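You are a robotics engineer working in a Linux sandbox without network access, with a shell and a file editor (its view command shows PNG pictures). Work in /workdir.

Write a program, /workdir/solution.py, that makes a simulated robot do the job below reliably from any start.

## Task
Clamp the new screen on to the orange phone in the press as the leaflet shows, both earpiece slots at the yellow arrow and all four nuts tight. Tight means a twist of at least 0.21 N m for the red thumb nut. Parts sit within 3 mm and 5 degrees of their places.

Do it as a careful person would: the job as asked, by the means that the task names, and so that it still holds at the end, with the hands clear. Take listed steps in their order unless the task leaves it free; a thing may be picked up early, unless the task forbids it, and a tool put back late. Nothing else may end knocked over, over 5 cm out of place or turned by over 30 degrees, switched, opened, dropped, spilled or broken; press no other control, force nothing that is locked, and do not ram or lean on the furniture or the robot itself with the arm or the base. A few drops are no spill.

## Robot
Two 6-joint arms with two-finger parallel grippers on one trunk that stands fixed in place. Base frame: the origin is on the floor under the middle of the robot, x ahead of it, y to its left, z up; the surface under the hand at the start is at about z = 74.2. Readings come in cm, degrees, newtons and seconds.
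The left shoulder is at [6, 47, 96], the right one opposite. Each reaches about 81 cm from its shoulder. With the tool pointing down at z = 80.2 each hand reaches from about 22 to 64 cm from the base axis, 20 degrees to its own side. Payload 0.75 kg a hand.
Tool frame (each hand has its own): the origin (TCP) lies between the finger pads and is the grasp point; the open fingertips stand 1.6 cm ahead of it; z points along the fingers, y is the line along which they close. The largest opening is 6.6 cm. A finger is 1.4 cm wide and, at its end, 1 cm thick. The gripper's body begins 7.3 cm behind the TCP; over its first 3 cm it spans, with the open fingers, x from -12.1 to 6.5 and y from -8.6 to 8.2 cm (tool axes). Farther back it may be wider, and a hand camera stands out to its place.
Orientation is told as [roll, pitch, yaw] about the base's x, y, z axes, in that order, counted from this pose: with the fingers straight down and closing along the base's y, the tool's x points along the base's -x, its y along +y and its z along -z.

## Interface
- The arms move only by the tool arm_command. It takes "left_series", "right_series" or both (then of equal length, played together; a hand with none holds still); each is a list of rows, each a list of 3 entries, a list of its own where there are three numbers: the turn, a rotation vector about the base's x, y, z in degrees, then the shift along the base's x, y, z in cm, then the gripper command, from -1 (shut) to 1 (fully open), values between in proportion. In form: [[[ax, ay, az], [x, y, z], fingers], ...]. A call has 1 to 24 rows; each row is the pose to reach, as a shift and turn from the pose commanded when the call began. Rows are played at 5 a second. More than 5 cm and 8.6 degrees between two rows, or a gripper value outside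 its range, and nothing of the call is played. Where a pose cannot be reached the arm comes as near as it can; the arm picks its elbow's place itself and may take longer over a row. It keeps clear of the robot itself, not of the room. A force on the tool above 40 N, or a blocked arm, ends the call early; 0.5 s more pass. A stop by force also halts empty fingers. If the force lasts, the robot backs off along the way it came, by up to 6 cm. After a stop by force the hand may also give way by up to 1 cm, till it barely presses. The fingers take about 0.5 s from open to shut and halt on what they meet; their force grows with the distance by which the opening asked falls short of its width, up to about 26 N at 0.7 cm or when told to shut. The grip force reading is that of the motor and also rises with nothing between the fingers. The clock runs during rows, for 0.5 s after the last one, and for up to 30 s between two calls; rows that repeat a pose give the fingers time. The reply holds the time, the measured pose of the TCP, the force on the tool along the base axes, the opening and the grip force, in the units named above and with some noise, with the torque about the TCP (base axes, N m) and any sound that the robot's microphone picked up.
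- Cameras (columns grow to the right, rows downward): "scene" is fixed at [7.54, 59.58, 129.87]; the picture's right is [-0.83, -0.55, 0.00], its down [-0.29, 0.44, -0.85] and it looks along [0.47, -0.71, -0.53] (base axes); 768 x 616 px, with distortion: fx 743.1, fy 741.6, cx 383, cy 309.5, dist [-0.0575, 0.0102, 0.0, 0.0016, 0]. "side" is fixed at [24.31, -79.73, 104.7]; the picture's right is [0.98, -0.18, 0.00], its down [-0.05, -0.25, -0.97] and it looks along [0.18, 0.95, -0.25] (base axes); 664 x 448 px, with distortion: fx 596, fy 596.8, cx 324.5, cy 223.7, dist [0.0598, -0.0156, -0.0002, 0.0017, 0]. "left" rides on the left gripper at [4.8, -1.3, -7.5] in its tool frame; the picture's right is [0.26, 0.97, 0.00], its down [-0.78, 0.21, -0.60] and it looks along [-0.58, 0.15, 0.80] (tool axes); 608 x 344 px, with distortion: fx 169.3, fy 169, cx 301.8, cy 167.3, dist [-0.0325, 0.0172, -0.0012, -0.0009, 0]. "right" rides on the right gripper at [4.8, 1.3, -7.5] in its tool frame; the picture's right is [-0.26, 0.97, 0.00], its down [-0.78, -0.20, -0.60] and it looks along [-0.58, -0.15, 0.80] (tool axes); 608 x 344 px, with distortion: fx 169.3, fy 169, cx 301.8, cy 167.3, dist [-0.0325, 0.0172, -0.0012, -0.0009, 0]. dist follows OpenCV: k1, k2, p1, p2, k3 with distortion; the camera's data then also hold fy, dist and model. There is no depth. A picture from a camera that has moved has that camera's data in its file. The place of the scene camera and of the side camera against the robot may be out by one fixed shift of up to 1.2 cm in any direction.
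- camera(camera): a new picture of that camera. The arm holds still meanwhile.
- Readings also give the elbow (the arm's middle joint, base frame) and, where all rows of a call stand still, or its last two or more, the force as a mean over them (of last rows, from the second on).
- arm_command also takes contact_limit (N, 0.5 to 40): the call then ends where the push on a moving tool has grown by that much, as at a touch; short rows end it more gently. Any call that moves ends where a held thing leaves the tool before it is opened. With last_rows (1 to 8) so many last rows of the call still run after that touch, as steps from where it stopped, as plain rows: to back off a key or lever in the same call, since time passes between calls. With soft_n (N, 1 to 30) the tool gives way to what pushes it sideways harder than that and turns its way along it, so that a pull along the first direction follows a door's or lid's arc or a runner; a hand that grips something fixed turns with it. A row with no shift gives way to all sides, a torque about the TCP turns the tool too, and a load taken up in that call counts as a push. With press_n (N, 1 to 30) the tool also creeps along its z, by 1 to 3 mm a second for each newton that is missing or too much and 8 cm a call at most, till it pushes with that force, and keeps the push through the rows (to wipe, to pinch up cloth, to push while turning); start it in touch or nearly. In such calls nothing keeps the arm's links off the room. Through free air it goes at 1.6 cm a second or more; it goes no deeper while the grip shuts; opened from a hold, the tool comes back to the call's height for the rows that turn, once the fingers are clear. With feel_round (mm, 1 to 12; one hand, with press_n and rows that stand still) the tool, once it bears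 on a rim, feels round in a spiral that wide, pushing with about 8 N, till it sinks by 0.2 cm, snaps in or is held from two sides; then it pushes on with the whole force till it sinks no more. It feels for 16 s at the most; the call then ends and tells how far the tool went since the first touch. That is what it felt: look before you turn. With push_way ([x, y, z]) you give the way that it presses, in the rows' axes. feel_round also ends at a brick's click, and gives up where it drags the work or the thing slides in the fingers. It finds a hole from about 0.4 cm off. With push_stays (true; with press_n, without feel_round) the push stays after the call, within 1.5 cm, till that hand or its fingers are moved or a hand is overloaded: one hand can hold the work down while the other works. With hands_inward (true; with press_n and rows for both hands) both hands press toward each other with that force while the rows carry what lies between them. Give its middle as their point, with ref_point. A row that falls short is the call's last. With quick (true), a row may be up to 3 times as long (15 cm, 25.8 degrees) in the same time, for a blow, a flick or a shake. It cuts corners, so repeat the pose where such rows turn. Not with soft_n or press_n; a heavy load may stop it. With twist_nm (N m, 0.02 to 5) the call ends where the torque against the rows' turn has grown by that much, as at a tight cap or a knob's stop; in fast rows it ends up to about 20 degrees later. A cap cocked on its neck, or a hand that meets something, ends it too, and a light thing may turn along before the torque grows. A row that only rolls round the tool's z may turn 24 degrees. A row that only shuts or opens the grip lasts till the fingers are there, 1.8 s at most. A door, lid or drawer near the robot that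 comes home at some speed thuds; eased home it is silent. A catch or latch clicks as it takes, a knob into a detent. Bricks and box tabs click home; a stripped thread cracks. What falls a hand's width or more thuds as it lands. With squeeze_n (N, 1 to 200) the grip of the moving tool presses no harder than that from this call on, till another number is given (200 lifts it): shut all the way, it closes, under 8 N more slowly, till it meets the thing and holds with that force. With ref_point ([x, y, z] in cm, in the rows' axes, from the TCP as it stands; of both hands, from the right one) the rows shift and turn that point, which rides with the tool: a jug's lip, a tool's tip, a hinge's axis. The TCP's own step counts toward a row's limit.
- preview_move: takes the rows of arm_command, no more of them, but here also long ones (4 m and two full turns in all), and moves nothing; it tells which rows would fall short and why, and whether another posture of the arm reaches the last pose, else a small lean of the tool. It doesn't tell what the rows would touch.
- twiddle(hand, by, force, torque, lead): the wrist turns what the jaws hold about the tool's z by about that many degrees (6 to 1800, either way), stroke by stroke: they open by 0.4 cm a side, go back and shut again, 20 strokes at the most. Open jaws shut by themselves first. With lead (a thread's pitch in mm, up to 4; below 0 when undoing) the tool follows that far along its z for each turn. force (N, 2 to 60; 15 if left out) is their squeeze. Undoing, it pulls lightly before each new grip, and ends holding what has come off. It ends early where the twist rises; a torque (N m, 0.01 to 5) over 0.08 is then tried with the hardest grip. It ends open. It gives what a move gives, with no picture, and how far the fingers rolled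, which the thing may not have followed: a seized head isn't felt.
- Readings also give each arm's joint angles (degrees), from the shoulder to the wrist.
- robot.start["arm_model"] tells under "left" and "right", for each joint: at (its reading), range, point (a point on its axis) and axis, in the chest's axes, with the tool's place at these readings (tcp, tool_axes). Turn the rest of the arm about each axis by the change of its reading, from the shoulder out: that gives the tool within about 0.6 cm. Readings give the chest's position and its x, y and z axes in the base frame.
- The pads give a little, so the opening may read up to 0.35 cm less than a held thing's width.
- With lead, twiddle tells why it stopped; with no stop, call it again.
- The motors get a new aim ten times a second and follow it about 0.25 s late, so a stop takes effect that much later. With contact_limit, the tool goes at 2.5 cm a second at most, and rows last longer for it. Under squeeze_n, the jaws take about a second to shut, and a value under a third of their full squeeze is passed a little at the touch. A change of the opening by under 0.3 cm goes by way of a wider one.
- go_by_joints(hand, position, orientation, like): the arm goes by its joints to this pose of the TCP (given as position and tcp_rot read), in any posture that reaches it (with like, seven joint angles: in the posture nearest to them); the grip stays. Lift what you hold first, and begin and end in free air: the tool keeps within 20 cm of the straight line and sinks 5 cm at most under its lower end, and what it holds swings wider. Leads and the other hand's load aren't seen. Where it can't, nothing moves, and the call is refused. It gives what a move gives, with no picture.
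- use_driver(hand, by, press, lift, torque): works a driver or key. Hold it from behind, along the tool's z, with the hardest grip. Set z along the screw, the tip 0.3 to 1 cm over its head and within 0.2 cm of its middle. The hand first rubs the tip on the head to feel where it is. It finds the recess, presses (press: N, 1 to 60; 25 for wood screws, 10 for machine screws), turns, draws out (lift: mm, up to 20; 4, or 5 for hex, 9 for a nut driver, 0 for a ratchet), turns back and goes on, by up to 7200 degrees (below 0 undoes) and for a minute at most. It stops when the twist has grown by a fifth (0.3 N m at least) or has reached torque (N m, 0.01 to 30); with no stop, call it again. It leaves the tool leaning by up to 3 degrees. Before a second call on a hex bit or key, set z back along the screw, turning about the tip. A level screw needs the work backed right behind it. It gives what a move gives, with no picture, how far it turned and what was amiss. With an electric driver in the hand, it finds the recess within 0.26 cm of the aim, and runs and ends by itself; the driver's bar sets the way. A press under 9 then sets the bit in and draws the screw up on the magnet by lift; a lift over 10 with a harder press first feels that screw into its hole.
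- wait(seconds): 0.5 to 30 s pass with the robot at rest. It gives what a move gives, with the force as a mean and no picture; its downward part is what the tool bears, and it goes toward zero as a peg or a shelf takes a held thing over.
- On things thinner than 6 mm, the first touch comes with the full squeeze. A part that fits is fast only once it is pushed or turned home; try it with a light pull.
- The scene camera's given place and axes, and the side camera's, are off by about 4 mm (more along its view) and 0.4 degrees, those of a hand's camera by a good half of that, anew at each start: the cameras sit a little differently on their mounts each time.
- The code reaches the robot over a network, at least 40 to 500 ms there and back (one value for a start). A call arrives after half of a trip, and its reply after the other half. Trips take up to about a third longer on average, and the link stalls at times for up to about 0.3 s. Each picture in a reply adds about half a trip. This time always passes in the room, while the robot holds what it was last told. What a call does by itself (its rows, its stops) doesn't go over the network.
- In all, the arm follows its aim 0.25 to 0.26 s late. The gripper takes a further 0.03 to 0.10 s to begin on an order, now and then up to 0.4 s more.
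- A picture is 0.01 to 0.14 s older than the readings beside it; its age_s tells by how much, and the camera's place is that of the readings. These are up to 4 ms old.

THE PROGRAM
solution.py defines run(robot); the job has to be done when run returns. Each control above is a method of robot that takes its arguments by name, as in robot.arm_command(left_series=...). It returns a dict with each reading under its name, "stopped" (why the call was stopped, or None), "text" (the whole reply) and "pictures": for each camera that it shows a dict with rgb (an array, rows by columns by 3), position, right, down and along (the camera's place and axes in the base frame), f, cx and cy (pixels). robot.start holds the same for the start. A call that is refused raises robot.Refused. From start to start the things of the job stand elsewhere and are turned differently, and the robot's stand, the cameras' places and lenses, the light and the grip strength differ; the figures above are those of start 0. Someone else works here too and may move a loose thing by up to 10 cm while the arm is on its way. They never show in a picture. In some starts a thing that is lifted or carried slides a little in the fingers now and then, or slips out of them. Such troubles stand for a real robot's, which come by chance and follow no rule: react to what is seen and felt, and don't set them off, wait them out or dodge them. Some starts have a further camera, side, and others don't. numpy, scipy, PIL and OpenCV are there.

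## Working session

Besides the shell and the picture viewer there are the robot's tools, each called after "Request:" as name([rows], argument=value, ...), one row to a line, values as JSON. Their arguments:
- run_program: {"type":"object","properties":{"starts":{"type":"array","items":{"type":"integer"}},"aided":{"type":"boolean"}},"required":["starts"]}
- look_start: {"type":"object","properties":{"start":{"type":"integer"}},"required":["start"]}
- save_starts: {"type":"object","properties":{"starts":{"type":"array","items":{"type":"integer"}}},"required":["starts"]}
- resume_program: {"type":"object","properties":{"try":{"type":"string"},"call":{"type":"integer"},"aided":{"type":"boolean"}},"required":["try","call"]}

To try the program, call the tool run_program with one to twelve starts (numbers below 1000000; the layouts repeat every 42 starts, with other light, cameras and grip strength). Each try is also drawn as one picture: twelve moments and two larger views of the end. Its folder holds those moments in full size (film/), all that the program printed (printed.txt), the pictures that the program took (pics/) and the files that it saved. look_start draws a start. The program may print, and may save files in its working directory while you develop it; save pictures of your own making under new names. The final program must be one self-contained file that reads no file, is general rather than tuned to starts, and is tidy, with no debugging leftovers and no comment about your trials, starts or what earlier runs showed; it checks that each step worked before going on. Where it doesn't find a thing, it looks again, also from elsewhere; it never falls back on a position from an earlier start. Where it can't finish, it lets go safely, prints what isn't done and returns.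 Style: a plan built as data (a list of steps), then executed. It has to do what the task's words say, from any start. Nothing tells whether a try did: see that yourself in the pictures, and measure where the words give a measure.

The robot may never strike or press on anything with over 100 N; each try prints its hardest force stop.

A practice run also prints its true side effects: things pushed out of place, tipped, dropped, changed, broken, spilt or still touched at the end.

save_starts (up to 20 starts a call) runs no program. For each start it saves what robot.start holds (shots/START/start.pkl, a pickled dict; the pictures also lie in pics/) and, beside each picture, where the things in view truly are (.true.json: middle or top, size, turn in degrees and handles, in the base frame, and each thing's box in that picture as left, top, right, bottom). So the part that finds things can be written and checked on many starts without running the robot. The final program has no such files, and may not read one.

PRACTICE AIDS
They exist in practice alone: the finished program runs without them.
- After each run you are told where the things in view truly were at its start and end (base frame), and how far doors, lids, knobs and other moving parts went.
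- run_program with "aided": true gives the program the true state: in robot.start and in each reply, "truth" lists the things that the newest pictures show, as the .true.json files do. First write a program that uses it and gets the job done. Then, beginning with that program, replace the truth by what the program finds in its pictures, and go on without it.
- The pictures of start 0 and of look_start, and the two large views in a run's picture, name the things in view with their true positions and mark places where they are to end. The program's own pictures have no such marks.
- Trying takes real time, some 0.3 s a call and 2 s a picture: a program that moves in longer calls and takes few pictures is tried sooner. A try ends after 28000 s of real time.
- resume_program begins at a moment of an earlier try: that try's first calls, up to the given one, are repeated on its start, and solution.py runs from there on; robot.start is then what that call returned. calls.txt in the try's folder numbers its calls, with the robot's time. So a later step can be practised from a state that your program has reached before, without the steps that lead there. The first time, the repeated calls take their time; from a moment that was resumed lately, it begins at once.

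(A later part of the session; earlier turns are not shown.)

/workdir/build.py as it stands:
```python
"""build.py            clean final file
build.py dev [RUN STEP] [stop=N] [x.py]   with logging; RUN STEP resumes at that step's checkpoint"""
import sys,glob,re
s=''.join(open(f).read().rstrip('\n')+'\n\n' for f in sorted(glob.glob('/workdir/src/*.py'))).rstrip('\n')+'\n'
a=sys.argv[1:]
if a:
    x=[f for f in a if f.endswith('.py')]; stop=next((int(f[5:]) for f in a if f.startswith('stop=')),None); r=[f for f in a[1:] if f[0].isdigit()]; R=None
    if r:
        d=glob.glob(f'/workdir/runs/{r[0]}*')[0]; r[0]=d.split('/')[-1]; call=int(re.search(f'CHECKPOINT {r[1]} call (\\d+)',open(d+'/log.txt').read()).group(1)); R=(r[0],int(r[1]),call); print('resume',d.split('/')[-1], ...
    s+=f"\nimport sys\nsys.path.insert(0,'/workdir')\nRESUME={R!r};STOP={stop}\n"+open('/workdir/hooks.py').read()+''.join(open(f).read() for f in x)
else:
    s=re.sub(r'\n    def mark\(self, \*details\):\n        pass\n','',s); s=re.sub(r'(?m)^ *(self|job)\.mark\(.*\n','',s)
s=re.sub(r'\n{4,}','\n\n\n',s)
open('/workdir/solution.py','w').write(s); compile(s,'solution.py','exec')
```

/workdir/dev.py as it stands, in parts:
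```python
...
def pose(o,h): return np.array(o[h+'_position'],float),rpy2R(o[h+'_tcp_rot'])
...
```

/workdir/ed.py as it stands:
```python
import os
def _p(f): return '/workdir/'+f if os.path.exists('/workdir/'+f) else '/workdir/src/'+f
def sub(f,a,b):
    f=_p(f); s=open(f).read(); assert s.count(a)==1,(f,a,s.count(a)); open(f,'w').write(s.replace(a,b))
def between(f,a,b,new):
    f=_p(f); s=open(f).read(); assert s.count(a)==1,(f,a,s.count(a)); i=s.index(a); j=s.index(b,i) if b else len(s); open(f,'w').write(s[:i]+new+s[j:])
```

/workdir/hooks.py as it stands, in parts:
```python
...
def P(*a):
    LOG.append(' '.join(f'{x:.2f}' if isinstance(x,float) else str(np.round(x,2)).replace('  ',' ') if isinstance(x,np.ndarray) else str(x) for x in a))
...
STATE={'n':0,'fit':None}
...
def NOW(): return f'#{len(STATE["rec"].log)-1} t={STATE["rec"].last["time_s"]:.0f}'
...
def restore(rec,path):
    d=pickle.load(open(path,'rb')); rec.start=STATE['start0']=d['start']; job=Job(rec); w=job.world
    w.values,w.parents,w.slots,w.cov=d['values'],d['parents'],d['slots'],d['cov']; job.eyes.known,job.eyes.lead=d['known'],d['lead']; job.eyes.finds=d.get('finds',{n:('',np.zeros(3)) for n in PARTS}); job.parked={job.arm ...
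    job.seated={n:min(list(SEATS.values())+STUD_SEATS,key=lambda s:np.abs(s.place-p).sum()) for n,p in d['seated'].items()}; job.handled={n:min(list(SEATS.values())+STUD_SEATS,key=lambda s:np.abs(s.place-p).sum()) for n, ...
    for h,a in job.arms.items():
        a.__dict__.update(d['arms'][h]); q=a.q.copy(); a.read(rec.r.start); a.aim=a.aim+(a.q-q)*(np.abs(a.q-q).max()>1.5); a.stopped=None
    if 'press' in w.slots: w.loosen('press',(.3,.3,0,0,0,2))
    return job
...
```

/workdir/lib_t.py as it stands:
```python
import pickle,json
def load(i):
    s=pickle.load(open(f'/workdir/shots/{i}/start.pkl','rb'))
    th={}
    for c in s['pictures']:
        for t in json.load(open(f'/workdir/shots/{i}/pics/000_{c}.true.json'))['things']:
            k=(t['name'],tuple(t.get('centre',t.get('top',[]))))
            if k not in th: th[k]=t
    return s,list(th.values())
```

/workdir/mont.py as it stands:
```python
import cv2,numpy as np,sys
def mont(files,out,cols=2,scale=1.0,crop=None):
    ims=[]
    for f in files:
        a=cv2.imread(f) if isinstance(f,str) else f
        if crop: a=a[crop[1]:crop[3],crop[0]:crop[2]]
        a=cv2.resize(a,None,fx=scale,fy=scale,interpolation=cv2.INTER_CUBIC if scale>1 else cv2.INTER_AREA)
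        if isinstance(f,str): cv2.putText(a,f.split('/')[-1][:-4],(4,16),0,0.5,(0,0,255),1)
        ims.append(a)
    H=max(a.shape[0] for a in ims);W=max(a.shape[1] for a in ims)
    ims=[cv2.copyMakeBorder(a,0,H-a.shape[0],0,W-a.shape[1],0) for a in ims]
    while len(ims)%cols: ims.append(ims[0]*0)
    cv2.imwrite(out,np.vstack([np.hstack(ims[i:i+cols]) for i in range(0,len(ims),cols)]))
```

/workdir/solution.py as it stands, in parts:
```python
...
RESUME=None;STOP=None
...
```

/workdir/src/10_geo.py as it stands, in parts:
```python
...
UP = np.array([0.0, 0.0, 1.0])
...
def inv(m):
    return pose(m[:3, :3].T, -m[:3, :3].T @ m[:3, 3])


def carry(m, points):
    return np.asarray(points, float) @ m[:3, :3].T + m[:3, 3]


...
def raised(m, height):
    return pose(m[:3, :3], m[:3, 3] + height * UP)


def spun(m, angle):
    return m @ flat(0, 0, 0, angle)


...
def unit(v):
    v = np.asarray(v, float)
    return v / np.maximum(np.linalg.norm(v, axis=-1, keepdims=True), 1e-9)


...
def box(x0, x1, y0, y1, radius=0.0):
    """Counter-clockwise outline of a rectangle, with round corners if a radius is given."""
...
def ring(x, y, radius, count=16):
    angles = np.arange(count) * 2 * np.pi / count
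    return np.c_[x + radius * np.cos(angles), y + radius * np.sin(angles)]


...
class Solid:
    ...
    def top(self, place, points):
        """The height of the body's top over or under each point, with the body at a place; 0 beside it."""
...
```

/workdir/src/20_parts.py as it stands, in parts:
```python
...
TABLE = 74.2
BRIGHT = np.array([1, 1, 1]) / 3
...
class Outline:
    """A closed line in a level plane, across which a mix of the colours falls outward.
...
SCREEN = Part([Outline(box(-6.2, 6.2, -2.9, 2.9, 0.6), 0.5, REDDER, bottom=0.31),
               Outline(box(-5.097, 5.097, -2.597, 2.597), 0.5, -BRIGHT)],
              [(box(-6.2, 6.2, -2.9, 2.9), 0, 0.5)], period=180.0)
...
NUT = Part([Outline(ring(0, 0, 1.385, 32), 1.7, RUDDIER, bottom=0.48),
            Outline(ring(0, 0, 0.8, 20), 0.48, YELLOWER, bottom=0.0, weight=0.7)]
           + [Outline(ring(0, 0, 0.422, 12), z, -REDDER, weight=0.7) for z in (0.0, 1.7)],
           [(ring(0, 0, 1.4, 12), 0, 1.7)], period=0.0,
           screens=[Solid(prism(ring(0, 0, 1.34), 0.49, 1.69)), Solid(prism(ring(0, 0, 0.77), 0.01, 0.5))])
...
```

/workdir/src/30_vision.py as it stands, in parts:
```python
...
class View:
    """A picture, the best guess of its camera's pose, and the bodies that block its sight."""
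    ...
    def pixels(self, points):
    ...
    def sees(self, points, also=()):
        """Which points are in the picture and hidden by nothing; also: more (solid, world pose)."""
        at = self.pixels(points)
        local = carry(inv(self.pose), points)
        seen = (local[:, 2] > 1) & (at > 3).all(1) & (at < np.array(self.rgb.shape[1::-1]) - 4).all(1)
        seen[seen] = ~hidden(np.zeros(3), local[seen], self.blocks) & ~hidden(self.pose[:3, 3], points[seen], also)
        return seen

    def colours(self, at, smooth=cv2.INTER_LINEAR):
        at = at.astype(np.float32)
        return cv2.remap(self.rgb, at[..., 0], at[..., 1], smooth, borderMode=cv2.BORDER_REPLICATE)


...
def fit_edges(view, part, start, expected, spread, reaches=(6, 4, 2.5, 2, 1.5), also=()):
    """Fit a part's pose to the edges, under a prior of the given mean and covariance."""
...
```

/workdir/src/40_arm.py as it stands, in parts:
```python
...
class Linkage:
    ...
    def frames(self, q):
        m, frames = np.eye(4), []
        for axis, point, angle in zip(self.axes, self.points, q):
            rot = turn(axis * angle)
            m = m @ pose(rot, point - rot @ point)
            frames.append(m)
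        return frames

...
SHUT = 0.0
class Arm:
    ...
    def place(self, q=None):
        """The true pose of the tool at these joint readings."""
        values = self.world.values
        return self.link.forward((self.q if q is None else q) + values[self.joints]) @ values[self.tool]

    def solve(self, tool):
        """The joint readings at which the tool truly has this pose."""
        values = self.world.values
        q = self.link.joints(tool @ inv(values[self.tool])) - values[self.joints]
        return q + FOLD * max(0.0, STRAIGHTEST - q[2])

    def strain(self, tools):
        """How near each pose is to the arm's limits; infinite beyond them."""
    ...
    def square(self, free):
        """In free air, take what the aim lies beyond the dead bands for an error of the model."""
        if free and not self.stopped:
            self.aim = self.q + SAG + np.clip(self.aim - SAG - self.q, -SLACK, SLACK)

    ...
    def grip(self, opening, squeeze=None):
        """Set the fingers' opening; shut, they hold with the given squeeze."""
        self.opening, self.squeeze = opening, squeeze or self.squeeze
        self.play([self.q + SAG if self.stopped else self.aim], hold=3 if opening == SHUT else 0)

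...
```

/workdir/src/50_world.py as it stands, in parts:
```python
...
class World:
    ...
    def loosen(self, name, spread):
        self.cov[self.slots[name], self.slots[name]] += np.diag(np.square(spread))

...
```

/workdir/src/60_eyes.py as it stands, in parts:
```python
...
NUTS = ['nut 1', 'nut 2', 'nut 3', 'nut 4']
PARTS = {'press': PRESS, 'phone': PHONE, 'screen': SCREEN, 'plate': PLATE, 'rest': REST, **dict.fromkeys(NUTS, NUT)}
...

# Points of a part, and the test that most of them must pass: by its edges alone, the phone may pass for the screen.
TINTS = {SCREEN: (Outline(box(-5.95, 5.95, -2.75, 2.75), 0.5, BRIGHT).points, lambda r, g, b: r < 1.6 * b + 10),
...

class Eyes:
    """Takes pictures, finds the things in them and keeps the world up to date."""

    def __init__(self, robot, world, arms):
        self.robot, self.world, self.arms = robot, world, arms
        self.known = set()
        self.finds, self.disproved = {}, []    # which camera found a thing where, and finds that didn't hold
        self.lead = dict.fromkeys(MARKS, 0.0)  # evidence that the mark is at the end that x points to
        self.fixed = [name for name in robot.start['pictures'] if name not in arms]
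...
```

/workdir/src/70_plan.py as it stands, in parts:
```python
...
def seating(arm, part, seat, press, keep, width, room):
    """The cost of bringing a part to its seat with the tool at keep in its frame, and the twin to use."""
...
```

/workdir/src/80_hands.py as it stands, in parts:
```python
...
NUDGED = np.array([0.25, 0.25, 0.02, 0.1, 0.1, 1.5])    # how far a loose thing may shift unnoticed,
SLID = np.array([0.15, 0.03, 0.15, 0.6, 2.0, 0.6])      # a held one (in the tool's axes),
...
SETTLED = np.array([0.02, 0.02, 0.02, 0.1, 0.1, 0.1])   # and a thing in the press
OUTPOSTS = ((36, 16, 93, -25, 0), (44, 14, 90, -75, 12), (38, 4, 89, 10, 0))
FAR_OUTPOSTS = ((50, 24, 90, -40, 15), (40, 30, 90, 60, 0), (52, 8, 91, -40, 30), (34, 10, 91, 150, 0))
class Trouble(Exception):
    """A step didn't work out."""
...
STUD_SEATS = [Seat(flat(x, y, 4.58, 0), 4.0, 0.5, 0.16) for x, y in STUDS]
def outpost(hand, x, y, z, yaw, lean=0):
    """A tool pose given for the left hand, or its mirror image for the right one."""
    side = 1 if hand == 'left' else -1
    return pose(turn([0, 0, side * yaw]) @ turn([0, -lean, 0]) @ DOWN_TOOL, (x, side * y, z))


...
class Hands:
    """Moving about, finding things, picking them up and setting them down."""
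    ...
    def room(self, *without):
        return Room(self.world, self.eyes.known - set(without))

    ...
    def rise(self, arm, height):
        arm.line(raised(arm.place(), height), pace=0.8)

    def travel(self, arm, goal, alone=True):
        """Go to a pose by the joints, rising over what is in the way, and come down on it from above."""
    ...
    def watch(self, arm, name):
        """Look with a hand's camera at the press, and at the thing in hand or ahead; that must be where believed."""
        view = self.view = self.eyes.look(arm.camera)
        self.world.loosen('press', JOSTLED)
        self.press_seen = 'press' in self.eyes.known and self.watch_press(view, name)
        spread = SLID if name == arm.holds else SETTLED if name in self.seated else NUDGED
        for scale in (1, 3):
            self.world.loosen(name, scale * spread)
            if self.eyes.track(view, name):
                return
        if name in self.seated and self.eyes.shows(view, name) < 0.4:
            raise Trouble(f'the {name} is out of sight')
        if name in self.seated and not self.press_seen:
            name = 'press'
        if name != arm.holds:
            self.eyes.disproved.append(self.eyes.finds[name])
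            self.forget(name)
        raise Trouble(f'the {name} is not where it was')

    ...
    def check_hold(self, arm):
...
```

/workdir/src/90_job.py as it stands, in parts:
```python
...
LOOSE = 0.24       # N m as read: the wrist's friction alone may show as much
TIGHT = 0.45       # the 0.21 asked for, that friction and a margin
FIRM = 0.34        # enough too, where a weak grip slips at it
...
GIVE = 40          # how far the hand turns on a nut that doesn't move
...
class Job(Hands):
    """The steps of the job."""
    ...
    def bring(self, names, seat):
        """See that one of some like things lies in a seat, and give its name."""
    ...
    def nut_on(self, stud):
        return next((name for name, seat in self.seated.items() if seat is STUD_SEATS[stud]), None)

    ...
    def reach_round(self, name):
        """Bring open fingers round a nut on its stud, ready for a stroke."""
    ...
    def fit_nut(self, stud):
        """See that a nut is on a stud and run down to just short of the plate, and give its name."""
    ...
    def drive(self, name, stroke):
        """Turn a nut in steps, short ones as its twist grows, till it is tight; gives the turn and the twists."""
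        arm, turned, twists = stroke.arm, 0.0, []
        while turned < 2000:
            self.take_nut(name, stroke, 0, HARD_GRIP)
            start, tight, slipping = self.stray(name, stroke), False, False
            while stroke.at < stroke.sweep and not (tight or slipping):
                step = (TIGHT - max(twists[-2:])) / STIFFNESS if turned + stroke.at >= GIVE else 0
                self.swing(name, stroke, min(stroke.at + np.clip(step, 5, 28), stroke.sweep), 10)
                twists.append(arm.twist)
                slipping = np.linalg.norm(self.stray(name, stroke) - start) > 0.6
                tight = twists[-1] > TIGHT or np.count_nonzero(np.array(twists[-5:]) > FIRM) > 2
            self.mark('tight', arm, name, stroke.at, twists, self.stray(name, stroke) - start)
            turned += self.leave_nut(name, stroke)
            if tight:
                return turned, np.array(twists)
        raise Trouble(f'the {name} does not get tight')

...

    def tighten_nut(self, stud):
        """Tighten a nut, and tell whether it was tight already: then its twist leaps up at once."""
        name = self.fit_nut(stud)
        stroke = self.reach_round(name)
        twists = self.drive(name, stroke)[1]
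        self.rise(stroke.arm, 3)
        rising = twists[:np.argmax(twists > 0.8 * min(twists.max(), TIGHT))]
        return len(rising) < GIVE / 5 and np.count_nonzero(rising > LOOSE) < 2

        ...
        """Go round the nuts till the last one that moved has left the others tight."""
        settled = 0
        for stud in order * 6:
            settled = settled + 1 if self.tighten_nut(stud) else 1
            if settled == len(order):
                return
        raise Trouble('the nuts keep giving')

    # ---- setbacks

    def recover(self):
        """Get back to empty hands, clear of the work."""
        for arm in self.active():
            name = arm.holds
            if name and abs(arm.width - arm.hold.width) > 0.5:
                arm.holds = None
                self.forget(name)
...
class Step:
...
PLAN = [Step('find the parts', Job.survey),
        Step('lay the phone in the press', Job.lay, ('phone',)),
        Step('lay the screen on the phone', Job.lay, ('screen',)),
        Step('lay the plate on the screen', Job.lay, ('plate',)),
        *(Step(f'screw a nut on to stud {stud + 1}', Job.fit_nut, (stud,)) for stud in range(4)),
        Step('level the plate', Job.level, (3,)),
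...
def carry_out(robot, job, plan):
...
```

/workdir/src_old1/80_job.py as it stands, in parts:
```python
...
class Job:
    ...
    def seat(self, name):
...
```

```bash
cd /workdir; cat > e.py <<'E'
from ed import *
between('60_eyes.py',"# Points of a part, and the test that most","class Eyes:","""def is_red(r, g, b):
    return r > 1.4 * g


# Points of a part, the way they face (up, down or any) and a test that most of them must pass.
# By its edges alone, the phone may pass for the screen, and a nut's brass collar for its top.
TINTS = {SCREEN: [(Outline(box(-5.95, 5.95, -2.75, 2.75), 0.5, BRIGHT).points, 0, lambda r, g, b: r < 1.6 * b + 10)],
         NUT: [(np.c_[ring(0, 0, 0.95), np.full(16, 1.2)], 0, is_red),
               (np.c_[ring(0, 0, 0.65), np.full(16, 1.7)], 1, lambda r, g, b: r - g > g - b),
               (np.c_[ring(0, 0, 0.6), np.zeros(16)], -1, lambda r, g, b: r - g < 2 * (g - b))]}


def tinted(view, part, place, others):
    \"\"\"Whether a part has its proper colours, as far as they show.\"\"\"
    eye = carry(inv(place), view.pose[:3, 3])
    for points, facing, test in TINTS.get(part, []):
        if not facing or facing * eye[2] * view.focal[0] / (eye @ eye) > 6:
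            points = carry(place, points)
            passed = test(*view.colours(view.pixels(points[None]))[0].T)[view.sees(points, others)]
            if passed.sum() < (0.6 if facing else 0.8) * len(passed):
                return False
    return True


""")
sub('60_eyes.py',"""def is_red(r, g, b):
    return r > 1.4 * g


""","")
sub('60_eyes.py',"0, is_red),","0, lambda r, g, b: r > 1.4 * g),")
sub('80_hands.py',"""        spread = SLID if name == arm.holds else SETTLED if name in self.seated else NUDGED
        for scale in (1, 3):
            self.world.loosen(name, scale * spread)
""","""        spread = SLID if name == arm.holds else SETTLED if name in self.seated else NUDGED
        tipping = np.degrees(MAT_EDGE / PARTS[name].radius) * (spread is NUDGED)
        for more in (spread, 3 * spread + (0, 0, MAT_EDGE / 2 * (spread is NUDGED), tipping, tipping, 0)):
            self.world.loosen(name, more)
""")
sub('80_hands.py',"OUTPOSTS = ((36","MAT_EDGE = 0.15                                         # a thing on the mat's edge stands tipped by it\nOUTPOSTS = ((36")
sub('90_job.py',"np.array(twists[-5:]) > FIRM","np.array(twists[-12:]) > FIRM")
between('90_job.py',"    def tighten_nut(self, stud):","    # ---- setbacks","""    def tighten_nut(self, stud, strictly):
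        \"\"\"Tighten a nut, and tell whether it was tight already: then its twist leaps up at once.\"\"\"
        name = self.fit_nut(stud)
        stroke = self.reach_round(name)
        twists = self.drive(name, stroke)[1]
        self.rise(stroke.arm, 3)
        rising = twists[:np.argmax(twists > 0.8 * (min(twists.max(), TIGHT) if strictly else FIRM))]
        return len(rising) < GIVE / 5 and np.count_nonzero(rising > LOOSE) < 2

    def tighten(self, order):
        \"\"\"Go round the nuts till the last one that moved has left the others tight.\"\"\"
        settled = 0
        for visit, stud in enumerate(order * 6):
            settled = settled + 1 if self.tighten_nut(stud, strictly=visit < 2 * len(order)) else 1
            if settled == len(order):
                return
        raise Trouble('the nuts keep giving')

""")
E
python e.py; cat load.py; cat > t18.py <<'E'
from load import *
import json,random
random.seed(1)
fs=[f for f in glob.glob('runs/033_*/pics/*.png') if 'left' in f or 'right' in f]; random.shuffle(fs); out=[]
for f in fs[:160]:
    j=json.load(open(f[:-4]+'.json')); j['rgb']=cv2.imread(f)[...,::-1]; v=View(j)
    r,g,b=v.rgb.transpose(2,0,1); m=((r>1.9*g)&(r>1.9*b)&(r>35)&(g<b*1.35+4)).astype(np.uint8)
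    n,lab,st,ce=cv2.connectedComponentsWithStats(m)
    for k in range(1,n):
        if st[k,4]<250 or st[k,4]>3000: continue
        ray=np.r_[(ce[k]-v.centre)/v.focal,1]; size=np.sqrt(st[k,4]/np.pi)*2; d=2.75*v.focal[0]/size*np.linalg.norm(ray)**.5
        p=pose(None,carry(v.pose,ray*d)-1.1*UP); S=np.diag(np.square([1,1,1,5,5,1.]))
        ft=fit_edges(v,NUT,p,p,S,(8,6,4,2.5,2,1.5))
        if ft.match<.85: continue
        eye=carry(inv(ft.place),v.pose[:3,3]); pts,_,test=TINTS[NUT][1]; c=v.colours(v.pixels(carry(ft.place,pts)[None]))[0]
        out.append((round(test(*c.T).mean(),2),round(TINTS[NUT][2][2](*c.T).mean(),2),round(eye[2]*v.focal[0]/(eye@eye),1),np.median(c,0).round(),f[5:]))
print(len(out))
for o in sorted(out,key=lambda o:o[0])[:6]+sorted(out,key=lambda o:-o[1])[:6]: print(*o)
a=cv2.imread(glob.glob('runs/032_start11*/fail_052*')[0])[...,::-1]; print(a[285:315:6,612:628:4].reshape(-1,3).tolist())
E
python t18.py
```

```text
import glob
for _f in sorted(glob.glob('/workdir/src/*.py')): exec(compile(open(_f).read(),_f,'exec'))
import pickle
np.set_printoptions(suppress=True,linewidth=200)
def overlay(view,items,scale=3,crop=None,also=()):
    a=cv2.resize(view.rgb[...,::-1].astype(np.uint8),None,fx=scale,fy=scale,interpolation=cv2.INTER_CUBIC); U=[]
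    for part,M in items:
        P=carry(M,part.edges(carry(inv(M),view.pose[:3,3]))[0]); u=view.pixels(P); U.append(u)
        for x,s in zip(u,view.sees(P,also)):
            if np.abs(x).max()<5000: cv2.circle(a,tuple(((x+.5)*scale*16-8).astype(int)),16,(0,255,0) if s else (255,0,255),-1,shift=4)
    if crop:
        c=(np.clip(np.vstack(U),0,view.rgb.shape[1::-1]).mean(0)*scale).astype(int); x0=max(0,min(c[0]-crop[0]//2,a.shape[1]-crop[0])); y0=max(0,min(c[1]-crop[1]//2,a.shape[0]-crop[1])); a=a[y0:y0+crop[1],x0:x0+crop[0]]
    return a
162
1.0 0.0 10.7 [197.  67.  60.] 033_start11/pics/528_right.png
1.0 0.0 4.0 [226.  71.  62.] 033_start11/pics/528_right.png
1.0 0.0 12.0 [147.  48.  45.] 033_start28/pics/1926_right.png
1.0 0.0 12.1 [133.  41.  38.] 033_start10/pics/853_right.png
1.0 0.0 14.3 [137.  45.  41.] 033_start11/pics/404_left.png
1.0 0.0 11.9 [128.  39.  36.] 033_start28/pics/363_right.png
1.0 0.0 10.7 [197.  67.  60.] 033_start11/pics/528_right.png
1.0 0.0 4.0 [226.  71.  62.] 033_start11/pics/528_right.png
1.0 0.0 12.0 [147.  48.  45.] 033_start28/pics/1926_right.png
1.0 0.0 12.1 [133.  41.  38.] 033_start10/pics/853_right.png
1.0 0.0 14.3 [137.  45.  41.] 033_start11/pics/404_left.png
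1.0 0.0 11.9 [128.  39.  36.] 033_start28/pics/363_right.png
[[39, 27, 5], [65, 57, 34], [59, 44, 13], [59, 38, 7], [53, 48, 28], [88, 72, 36], [96, 69, 22], [81, 53, 13], [91, 73, 37], [143, 112, 48], [145, 115, 42], [127, 95, 34], [148, 119, 63], [158, 120, 47], [131, 93, 28], [110, 80, 18], [109, 75, 14], [108, 82, 25], [102, 70, 19], [90, 60, 22]]
```

```bash
cd /workdir; cat > x_drop.py <<'E'
import random
DROPS={}
_lower=Hands.lower
def lower(s,arm,seat):
    name=arm.holds
    if DROPS.get(id(seat),0)<2:
        DROPS[id(seat)]=DROPS.get(id(seat),0)+1
        a=arm.place(); twin=seating(arm,NUT,seat,s.world.place('press'),s.world.place(arm.tool,name),arm.width,s.room(name))[1]
        b=raised(s.world.place('press')@spun(seat.place,twin)@s.world.place(arm.tool,name),2.5); k=RND.uniform(.1,1)
        t=arm.place(arm.q+k*(arm.solve(b)-arm.q)); t[2,3]=max(t[2,3],b[2,3]-(k<.4)*2); s.travel(arm,t); arm.grip(3.2); arm.grip(SHUT); T=STATE['rec'].camera(camera='scene').get('truth',[])
        P(NOW(),'DROP',name,f'{k:.2f}',s.world.place(name)[:3,3],[(t['centre'],t.get('size')) for t in T if t['name']=='red thumb nut' and np.linalg.norm(np.array(t['centre'][:2])-s.world.place(name)[:2,3])<9 and t['centre'][2]<80])
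        s.check_hold(arm)
    _lower(s,arm,seat)
Hands.lower=lower
RND=random.Random(int(time.time()))
def main(r):
    job=restore(r,f'/workdir/runs/{RESUME[0]}/ck_{RESUME[1]}.pkl'); STATE['step']=RESUME[1]; STATE['base']=RESUME[2]
    def put(job,stud): job.nut_on(stud) or job.bring([n for n in NUTS if n not in job.seated],STUD_SEATS[stud])
    carry_out(r,job,[Step(f'nut {k}',put,(k,)) for k in range(4)]+[PLAN[-1]])
E
python build.py dev 033_start10 4 x_drop.py
```

```text
resume 033_start10 124
```

Request:
resume_program(try="033_start10", call=124, aided=true)

```text
start 10: the program ran to its end; ended at 1261 s after 553 calls; force stops 8, the hardest at 49 N; side effects: sp nut2 is still touched; picture: runs/034_start10/film.png
truly, at the start (base frame, cm): screen press middle [41.5, -2.5, 76.5], turned -94.0 degrees; orange phone middle [40.5, 16.8, 74.6], turned -4.0 degrees; new phone screen middle [54.1, 17.5, 75.6], turned 74.0 degrees; clear press plate middle [55.7, -1.2, 76.0], turned -88.0 degrees; red thumb nut middle [45.3, -25.0, 75.0], turned -171.0 degrees; red thumb nut middle [40.2, -30.6, 74.8], turned -180.0 degrees; red thumb nut middle [45.0, -17.1, 75.0], turned -91.0 degrees; red thumb nut middle [52.7, -17.4, 75.0], turned -166.0 degrees; screen rest middle [54.1, 17.5, 74.8], turned -106.0 degrees; new port board middle [39.0, 42.0, 75.6], turned 0.0 degrees; board rest middle [39.0, 42.0, 74.8], turned -90.0 degrees; press leaflet middle [74.6, 0.9, 87.3], turned -90.0 degrees
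truly, at the end (base frame, cm): screen press middle [42.0, -2.8, 76.5], turned -96.0 degrees; orange phone middle [42.0, -2.8, 76.4], turned -96.0 degrees; new phone screen middle [42.1, 11.0, 74.4], turned 148.0 degrees; clear press plate middle [41.8, 8.5, 77.4], turned -6.0 degrees; red thumb nut middle [51.8, -20.3, 75.0], turned -58.0 degrees; red thumb nut middle [29.8, -39.9, 96.3], turned 64.0 degrees; red thumb nut middle [59.2, -6.4, 75.0], turned -1.0 degrees; red thumb nut middle [38.1, 2.6, 79.6], turned -118.0 degrees; new port board middle [39.0, 42.0, 75.6], turned 0.0 degrees; board rest middle [39.0, 42.0, 74.8], turned -90.0 degrees; yellow cloth middle [33.2, -54.7, 75.8]; yellow scrap tray middle [55.5, 42.0, 75.1], turned -90.0 degrees; burnt port board middle [58.0, 55.0, 74.4], turned -10.0 degrees; blue tray middle [55.5, -55.5, 75.5], turned -90.0 degrees; screen rest middle [54.1, 17.6, 74.8], turned -106.0 degrees
the nut 1 is not in the hand
the nut 3 is not in the hand
the right arm was stopped: stopped in row 8 (right hand): th
the right arm was stopped: stopped in row 3 (right hand): th
the right arm was stopped: stopped in row 16 (right hand): t
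the nut 4 is not in the hand
the nut 2 is not in the hand
there is no room to set the nut 4 down
there is no room to set the nut 4 down
the nut 4 is not where it was
the right arm was stopped: stopped in row 8 (right hand): th
the right arm was stopped: stopped in row 5 (right hand): th
the right arm was stopped: stopped in row 7 (right hand): th
there is no room to set the nut 4 down
there is no room to set the nut 4 down
the nut 4 is not where it was
there is no room to set the nut 4 down
there is no room to set the nut 4 down
the nut 4 is not where it was
the nut 4 is not in the hand
there is no room to set the nut 4 down
there is no room to set the nut 4 down
the nut 4 is not where it was
there is no room to set the nut 4 down
there is no room to set the nut 4 down
Not done: nut 2; nut 3; take the hands away
```

```bash
cd /workdir; W=175 ./lg 034_start10 | grep -v 'align\|hover\|lifted' | sed 's/ miss \[[^]]*\]//; s/  */ /g' | head -90
```

```text
CHECKPOINT 4 call 124 STEP nut 0 t=240
#0 t=240 route nut 1 [ 45.69 -24.96 74.23] yaw 2 cost 0.10 right lean 5 skew [0. 0. 0.] w 2.65
#9 t=253 down nut 1 w 4.40 Fz 3.00 tips [0.3 0.3] z 0.03 tilt 0.0
#17 t=266 DROP nut 1 0.44 [ 46.37 -17.1 81.17] [([51.8, -20.3, 75.0], [2.8, 2.8, 1.7]), ([45.0, -17.1, 75.0], [2.8, 2.8, 1.7]), ([52.9, -17.2, 75.0], [2.8, 2.8, 1.7])]
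#17 t=266 TROUBLE nut 0 : the nut 1 is not in the hand
 v5 right nut 1 FAIL 0.00 10/50 0.00
 v7 scene plate FAIL 0.01 1/78 0.00
 v7 scene press FAIL 0.17 42/373 0.00
 v7 REGAIN False 0.23 72/319 [0. 0. 0.]
#25 t=286 route nut 3 [ 45.25 -17.05 74.22] yaw -3 cost 0.10 right lean 5 skew [0. 0. 0.] w 2.65
 v8 right plate FAIL 0.38 30/78 0.00
 v8 right nut 1 FAIL 0.73 47/70 0.00
 v9 right plate FAIL 0.05 4/78 0.00
 v10 right plate FAIL 0.05 2/78 0.00
 v11 right plate FAIL 0.00 0/78 0.00
#35 t=303 down nut 3 w 4.39 Fz 2.30 tips [0.14 0.13] z 0.01 tilt 0.0
 v12 right plate FAIL 0.09 6/78 0.00
#44 t=317 DROP nut 3 0.98 [46.04 -7.99 81.41] []
#44 t=317 TROUBLE nut 0 : the nut 3 is not in the hand
#48 t=322 route nut 3 [45.85 -7.97 79.44] yaw -2 cost 0.23 right lean 5 skew [0. 0. 0.] w 2.65
 v14 right plate FAIL 0.37 15/78 0.00
 v15 right plate FAIL 0.00 0/78 0.00
#57 t=340 down nut 3 w 4.40 Fz 2.20 tips [0.41 0.41] z 5.38 tilt 4.1
#69 t=357 jiggle nut 3 w 2.51 Fz 25.80 tips [0.3 0.32] z 5.27 tilt 0.6
#71 t=362 seated nut 3 w 2.52 Fz 21.10 tips [0.15 0.17] in press [ 4.35 4.65 5.38 -0.27 1.4 -75.43]
#79 t=377 TROUBLE nut 0 : the right arm was stopped: stopped in row 8 (right hand): the force on the tool passed its limit at 40 N (the readings are from after the stop); the 
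 v22 right plate FAIL 0.26 20/78 0.00
 v23 right plate FAIL 0.06 5/78 0.00
#87 t=390 aside nut 3 w 3.53 Fz -7.30 tips [3.41 3.4 ] z -0.01 tilt 0.0
#87 t=390 route nut 3 [ 45.91 -16.05 74.19] yaw 120 cost 0.10 right lean 5 skew [0. 0. 0.] w 2.65
 v24 right plate FAIL 0.15 7/78 0.00
 v25 right plate FAIL 0.05 3/78 0.00
#95 t=399 down nut 3 w 4.43 Fz 2.80 tips [0.18 0.15] z -0.01 tilt 0.0
#109 t=421 jiggle nut 3 w 2.69 Fz 29.60 tips [0.2 0.17] z 5.43 tilt 1.0
#111 t=426 seated nut 3 w 2.69 Fz 24.50 tips [0.2 0.16] in press [ 4.4 4.74 5.4 0.39 1.99 -75.79]
#118 t=438 TROUBLE nut 0 : the right arm was stopped: stopped in row 3 (right hand): the force on the tool passed its limit at 40 N (the readings are from after the stop); the
#126 t=449 aside nut 3 w 3.69 Fz -7.40 tips [3.73 3.69] z -0.00 tilt 0.0
#126 t=449 route nut 3 [ 45.98 -16.26 74.2 ] yaw 150 cost 0.10 right lean 5 skew [0. 0. 0.] w 2.65
 v34 right plate FAIL 0.15 8/78 0.00
 v34 right nut 1 FAIL 0.60 29/70 0.00
 v35 right plate FAIL 0.10 5/78 0.00
#135 t=462 down nut 3 w 4.38 Fz 4.40 tips [0.38 0.4 ] z -0.02 tilt 0.0
#151 t=488 jiggle nut 3 w 2.55 Fz 24.70 tips [0.62 0.61] z 5.00 tilt 0.6
#153 t=493 seated nut 3 w 2.55 Fz 19.70 tips [0.35 0.35] in press [ 4.66 4.83 5.21 0.27 2.2 -75.74]
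#160 t=505 jiggle nut 3 w 2.55 Fz 34.10 tips [0.25 0.24] z 5.32 tilt 1.6
#161 t=509 TROUBLE nut 0 : the right arm was stopped: stopped in row 16 (right hand): the force on the tool passed its limit at 40 N (the readings are from after the stop); th
 v42 right nut 3 FAIL 0.38 12/50 0.00
#170 t=522 aside nut 3 w 3.52 Fz -8.00 tips [3.55 3.47] z -0.00 tilt 0.0
#170 t=522 route nut 3 [ 45.98 -16.32 74.2 ] yaw 136 cost 0.10 right lean 5 skew [0. 0. 0.] w 2.65
 v44 right plate FAIL 0.17 8/78 0.00
 v45 right plate FAIL 0.28 13/78 0.00
#177 t=529 down nut 3 w 4.43 Fz 3.00 tips [0.31 0.3 ] z -0.02 tilt 0.0
#190 t=546 seated nut 3 w 2.50 Fz 7.70 tips [0.67 0.69] in press [ 5.08 4.4 4.53 0.89 0.99 -75.59]
#193 t=550 left nut 3 w 3.55 Fz -7.80 tips [3.49 3.49] in press [ 5.1 4.37 4.46 0.2 -0.18 -75.95]
CHECKPOINT 5 call 317 STEP nut 1 t=550
#193 t=550 route nut 4 [ 40.52 -30.72 74.17] yaw 8 cost 0.30 right lean 10 skew [0. 0. 0.] w 2.65
#202 t=565 down nut 4 w 4.41 Fz 5.40 tips [0.31 0.3 ] z -0.04 tilt 0.0
#210 t=576 DROP nut 4 0.16 [ 42.09 -25.59 78.97] [([45.2, -27.6, 75.0], [2.8, 2.8, 1.7])]
#210 t=576 TROUBLE nut 1 : the nut 4 is not in the hand
 v56 right plate FAIL 0.49 29/78 0.00
 v57 right plate FAIL 0.45 35/78 0.00
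 v58 scene plate FAIL 0.04 3/78 0.00
 v58 scene press FAIL 0.17 43/374 0.00
 v58 REGAIN False 0.25 99/379 [0. 0. 0.]
#218 t=599 route nut 2 [ 53.2 -17.08 74.21] yaw -1 cost 0.41 right lean 10 skew [0. 0. 0.] w 2.65
 v59 right nut 1 FAIL 0.71 46/70 0.00
#227 t=622 down nut 2 w 4.38 Fz 4.50 tips [0.46 0.47] z 0.00 tilt 0.0
#236 t=634 DROP nut 2 0.57 [45.84 -4.89 81.17] [([45.8, -8.2, 79.6], [2.8, 2.8, 1.7]), ([45.7, -5.4, 79.0], [2.8, 2.8, 1.7])]
#236 t=634 TROUBLE nut 1 : the nut 2 is not in the hand
 v63 right plate FAIL 0.34 21/78 0.00
#240 t=639 route nut 4 [ 45.55 -27.66 75.89] yaw 1 cost 10.81 relay right lean 140 skew [0. 0. 0.] w 2.65
#251 t=661 down nut 4 w 4.41 Fz 4.80 tips [0.66 0.69] z 1.69 tilt 0.0
#254 t=665 TROUBLE nut 1 : there is no room to set the nut 4 down
#255 t=668 TROUBLE recover : there is no room to set the nut 4 down
#255 t=668 route nut 4 [ 45.86 -27.68 79.48] yaw 112 cost 10.81 relay right lean 140 skew [0. 0. 0.] w 2.65
 v69 right nut 4 FAIL 0.06 4/70 0.00
 v69 right nut 4 FAIL 0.37 23/70 0.00
#260 t=687 TROUBLE nut 1 : the nut 4 is not where it was
 v70 right plate FAIL 0.00 0/78 0.00
 v71 right plate FAIL 0.39 22/78 0.00
 v72 scene plate FAIL 0.04 3/78 0.00
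 v72 scene press FAIL 0.17 37/372 0.00
 v72 REGAIN False 0.22 80/350 [0. 0. 0.]
#268 t=712 route nut 2 [45.91 -5.21 77.95] yaw -5 cost 1.95 right lean 10 skew [0. 0. 0.] w 2.65
 v73 right plate FAIL 0.28 22/78 0.00
 v74 right plate FAIL 0.22 17/78 0.00
 v75 right plate FAIL 0.29 22/78 0.00
#278 t=736 down nut 2 w 4.41 Fz 3.30 tips [0.54 0.52] z 3.84 tilt 10.6
 v76 right plate FAIL 0.15 12/78 0.00
#293 t=760 jiggle nut 2 w 2.62 Fz 22.30 tips [0.45 0.43] z 5.13 tilt 0.8
```

View /workdir/runs/034_start10/film.png

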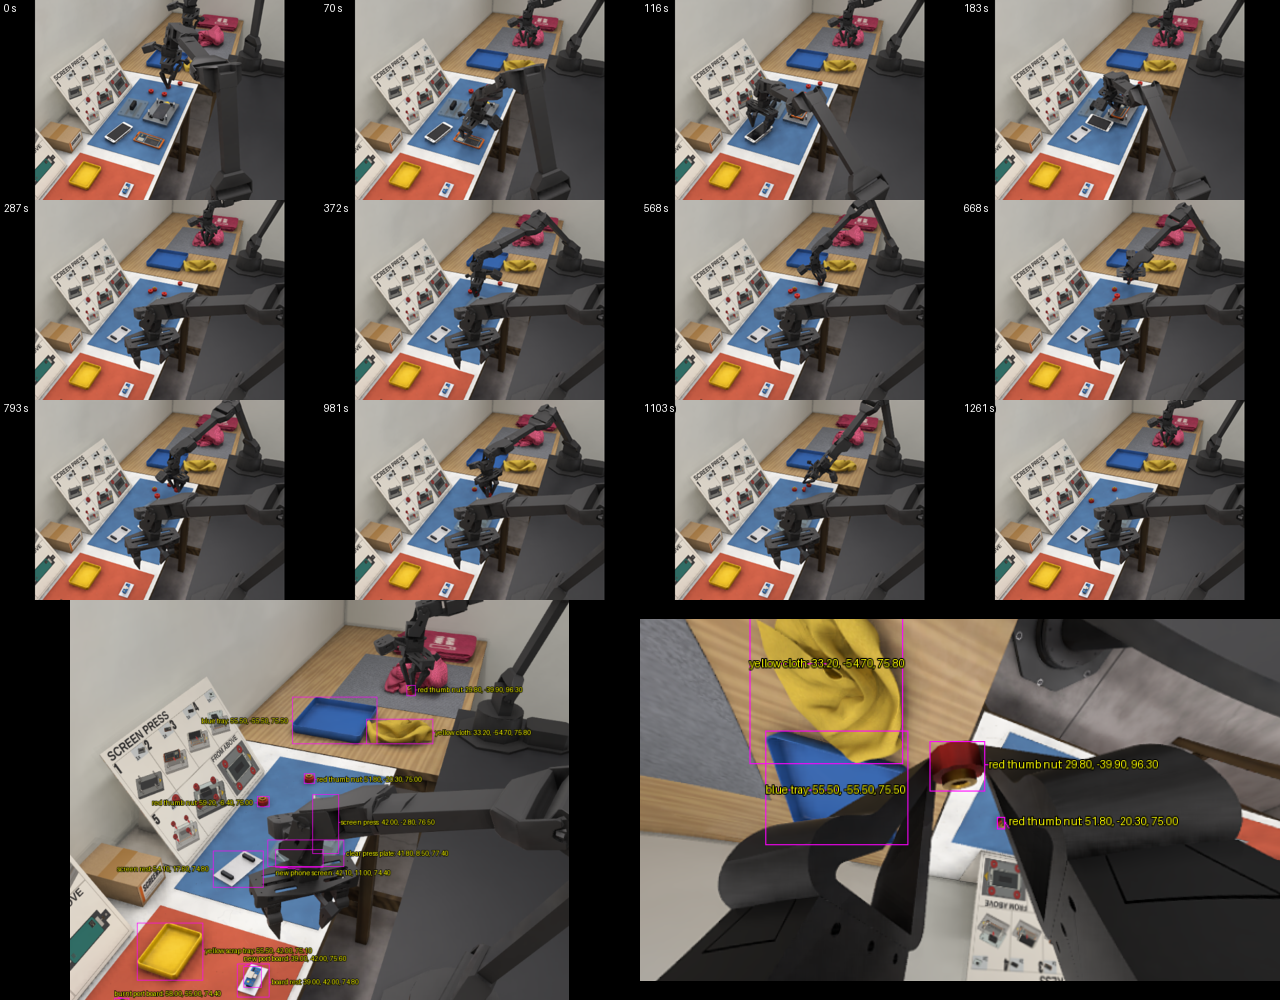

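```bash
cd /workdir; python - <<'E'
from mont import mont
import glob,json
fs=[sorted(glob.glob(f'runs/033_start{s}/pics/*scene.png'))[1] for s in (9,10,11,28,34,39)]
for f in fs: print(f,json.load(open(f[:-4]+'.json'))['position'])
mont(fs,'v.png',3,0.55)
import pickle,numpy as np
C=[];T={}
for i in range(42):
    s=pickle.load(open(f'shots/{i}/start.pkl','rb')); C.append(s['pictures']['scene']['position'])
    for c in s['pictures']:
        for t in json.load(open(f'shots/{i}/pics/000_{c}.true.json'))['things']:
            if 'centre' in t: T.setdefault(t['name'],[]).append(t['centre']+[t.get('foot_top_z',[0,0])[1]])
print(np.min(C,0),np.max(C,0))
for n,v in T.items(): print(n,np.min(v,0),np.max(v,0))
E
```

```text
runs/033_start9/pics/004_scene.png [27.84, -54.11, 141.89]
runs/033_start10/pics/004_scene.png [11.48, 87.32, 152.06]
runs/033_start11/pics/004_scene.png [31.12, -41.15, 153.84]
runs/033_start28/pics/004_scene.png [23.76, -63.33, 146.8]
runs/033_start34/pics/004_scene.png [14.93, 56.62, 139.54]
runs/033_start39/pics/004_scene.png [1.98, -97.65, 154.05]
[ -11.12 -114.13  129.87] [ 72.97 100.85 218.76]
screen press [36.8 -7.2 76.5 78.9] [51.5 16.6 76.5 78.9]
orange phone [36.9  9.1 74.6 75. ] [50.7 41.7 74.6 75.2]
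new phone screen [51.2 14.  75.6 75.9] [63.5 35.4 75.6 75.9]
clear press plate [ 53.6 -25.5  76.   77.8] [66.5 12.4 76.  77.8]
red thumb nut [ 31.7 -35.1  74.8  75.7] [63.3  0.6 75.  76.2]
screen rest [51.2 14.  74.8 75.4] [63.5 35.4 74.8 75.4]
press leaflet [ 74.5  -6.9  87.3 100.5] [ 79.9   9.1  87.3 100.5]
new port board [39.  37.  75.6 75.8] [49.  52.  75.6 75.8]
board rest [39.  37.  74.8 75.4] [49.  52.  74.8 75.4]
yellow cloth [ 33.2 -59.7  75.8   0. ] [ 38.2 -39.7  75.8   0. ]
yellow scrap tray [55.5 37.  75.1 76. ] [60.5 52.  75.1 76. ]
screen carton [75. 35. 77. 80.] [80. 40. 77. 80.]
burnt port board [58.  60.  74.4 74.6] [63.  65.  74.4 74.6]
blue tray [ 55.5 -55.5  75.5  77. ] [ 55.5 -55.5  75.5  77. ]
```

View /workdir/v.png

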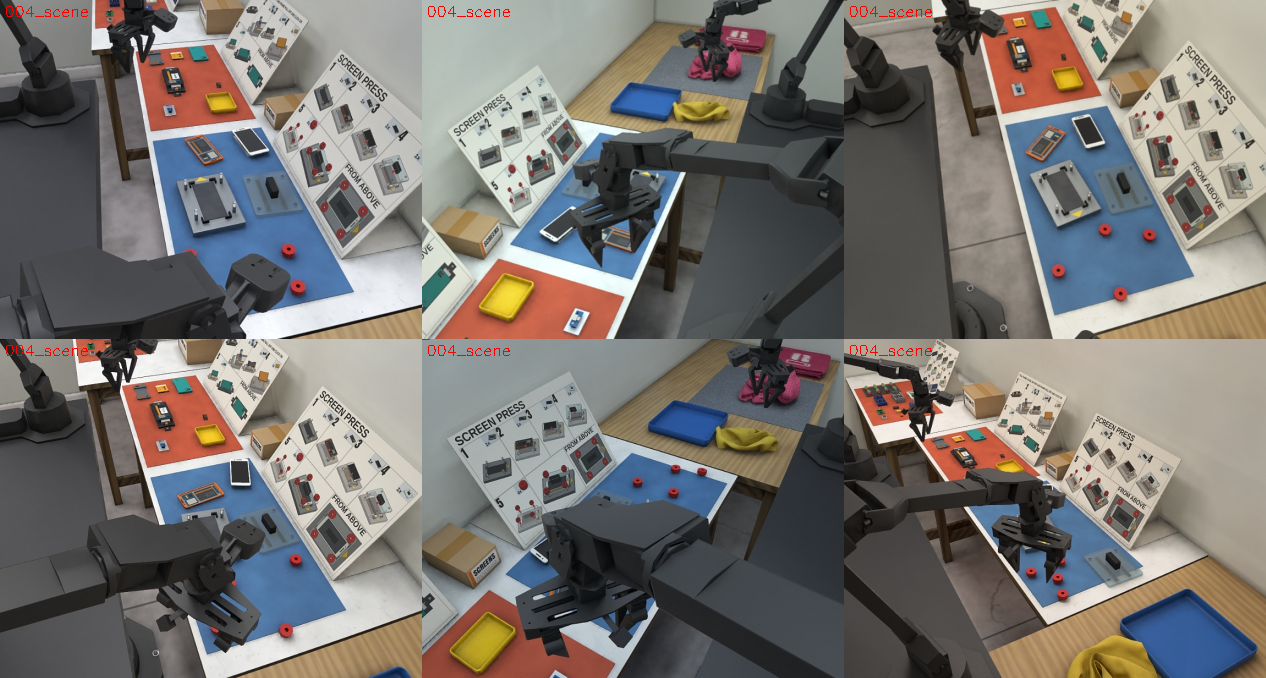

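```bash
cd /workdir; cat > t19.py <<'E'
from load import *
from lib_t import load
class R: pass
grid=np.array([(x,y,TABLE+1) for x in range(33,66,4) for y in range(-34,39,4)],float)
def blocked(arm,tool,eye):
    q=arm.solve(tool); fr=arm.link.frames(q); J=[carry(fr[k],arm.link.points[k]) for k in (1,2,4)]
    B=np.vstack([np.linspace(J[0],J[1],8),np.linspace(J[1],J[2],8),carry(tool,[(0,0,-18),(0,0,-10),(0,5,-9),(0,-5,-9),(-7,0,-10),(0,0,-3)])])
    rays=unit(grid-eye); d=B-eye; al=rays@d.T
    return ((((d**2).sum(1)-al**2)<5.5**2)&(al>0)).any(1).mean()
C=[(30,40,97,-35),(30,55,88,0),(45,55,88,0),(55,50,88,0),(50,60,88,15),(35,65,88,30),(25,60,88,30),(25,45,88,0),(45,47,86,0),(25,70,90,50)]
res=[]
for i in range(42):
    r=R(); r.start=load(i)[0]; job=Job(r); eye=np.array(r.start['pictures']['scene']['position']); arm=job.arms['left' if eye[1]>0 else 'right']
    res.append([blocked(arm,outpost(arm.hand,*c),eye) for c in C])
    if i==0: print([round(float(arm.strain(outpost(arm.hand,*c))),2) for c in C])
res=np.array(res)
for c,m in zip(C,res.T): print(c,m.mean().round(2),m.max().round(2))
print(res.min(1).mean(),res.min(1).max())
from itertools import combinations
print(sorted((res[:,list(k)].min(1).mean().round(3),k) for k in combinations(range(len(C)),2))[:4])
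E
python t19.py; python - <<'E'
from mont import mont
mont([f'/workdir/shots/{i}/pics/000_scene.png' for i in range(0,42,2)][:20],'/workdir/v.png',5,0.4)
E
```

```text
[0.0, 0.01, 0.0, 0.01, 0.0, 0.01, 0.01, 0.01, 0.01, 0.0]
(30, 40, 97, -35) 0.47 0.96
(30, 55, 88, 0) 0.22 1.0
(45, 55, 88, 0) 0.42 0.95
(55, 50, 88, 0) 0.39 0.87
(50, 60, 88, 15) 0.34 0.98
(35, 65, 88, 30) 0.25 1.0
(25, 60, 88, 30) 0.12 1.0
(25, 45, 88, 0) 0.18 0.96
(45, 47, 86, 0) 0.49 0.96
(25, 70, 90, 50) 0.13 1.0
0.08535226956279587 0.6374269005847953
[(np.float64(0.09), (3, 9)), (np.float64(0.092), (3, 6)), (np.float64(0.096), (4, 6)), (np.float64(0.096), (4, 9))]
```

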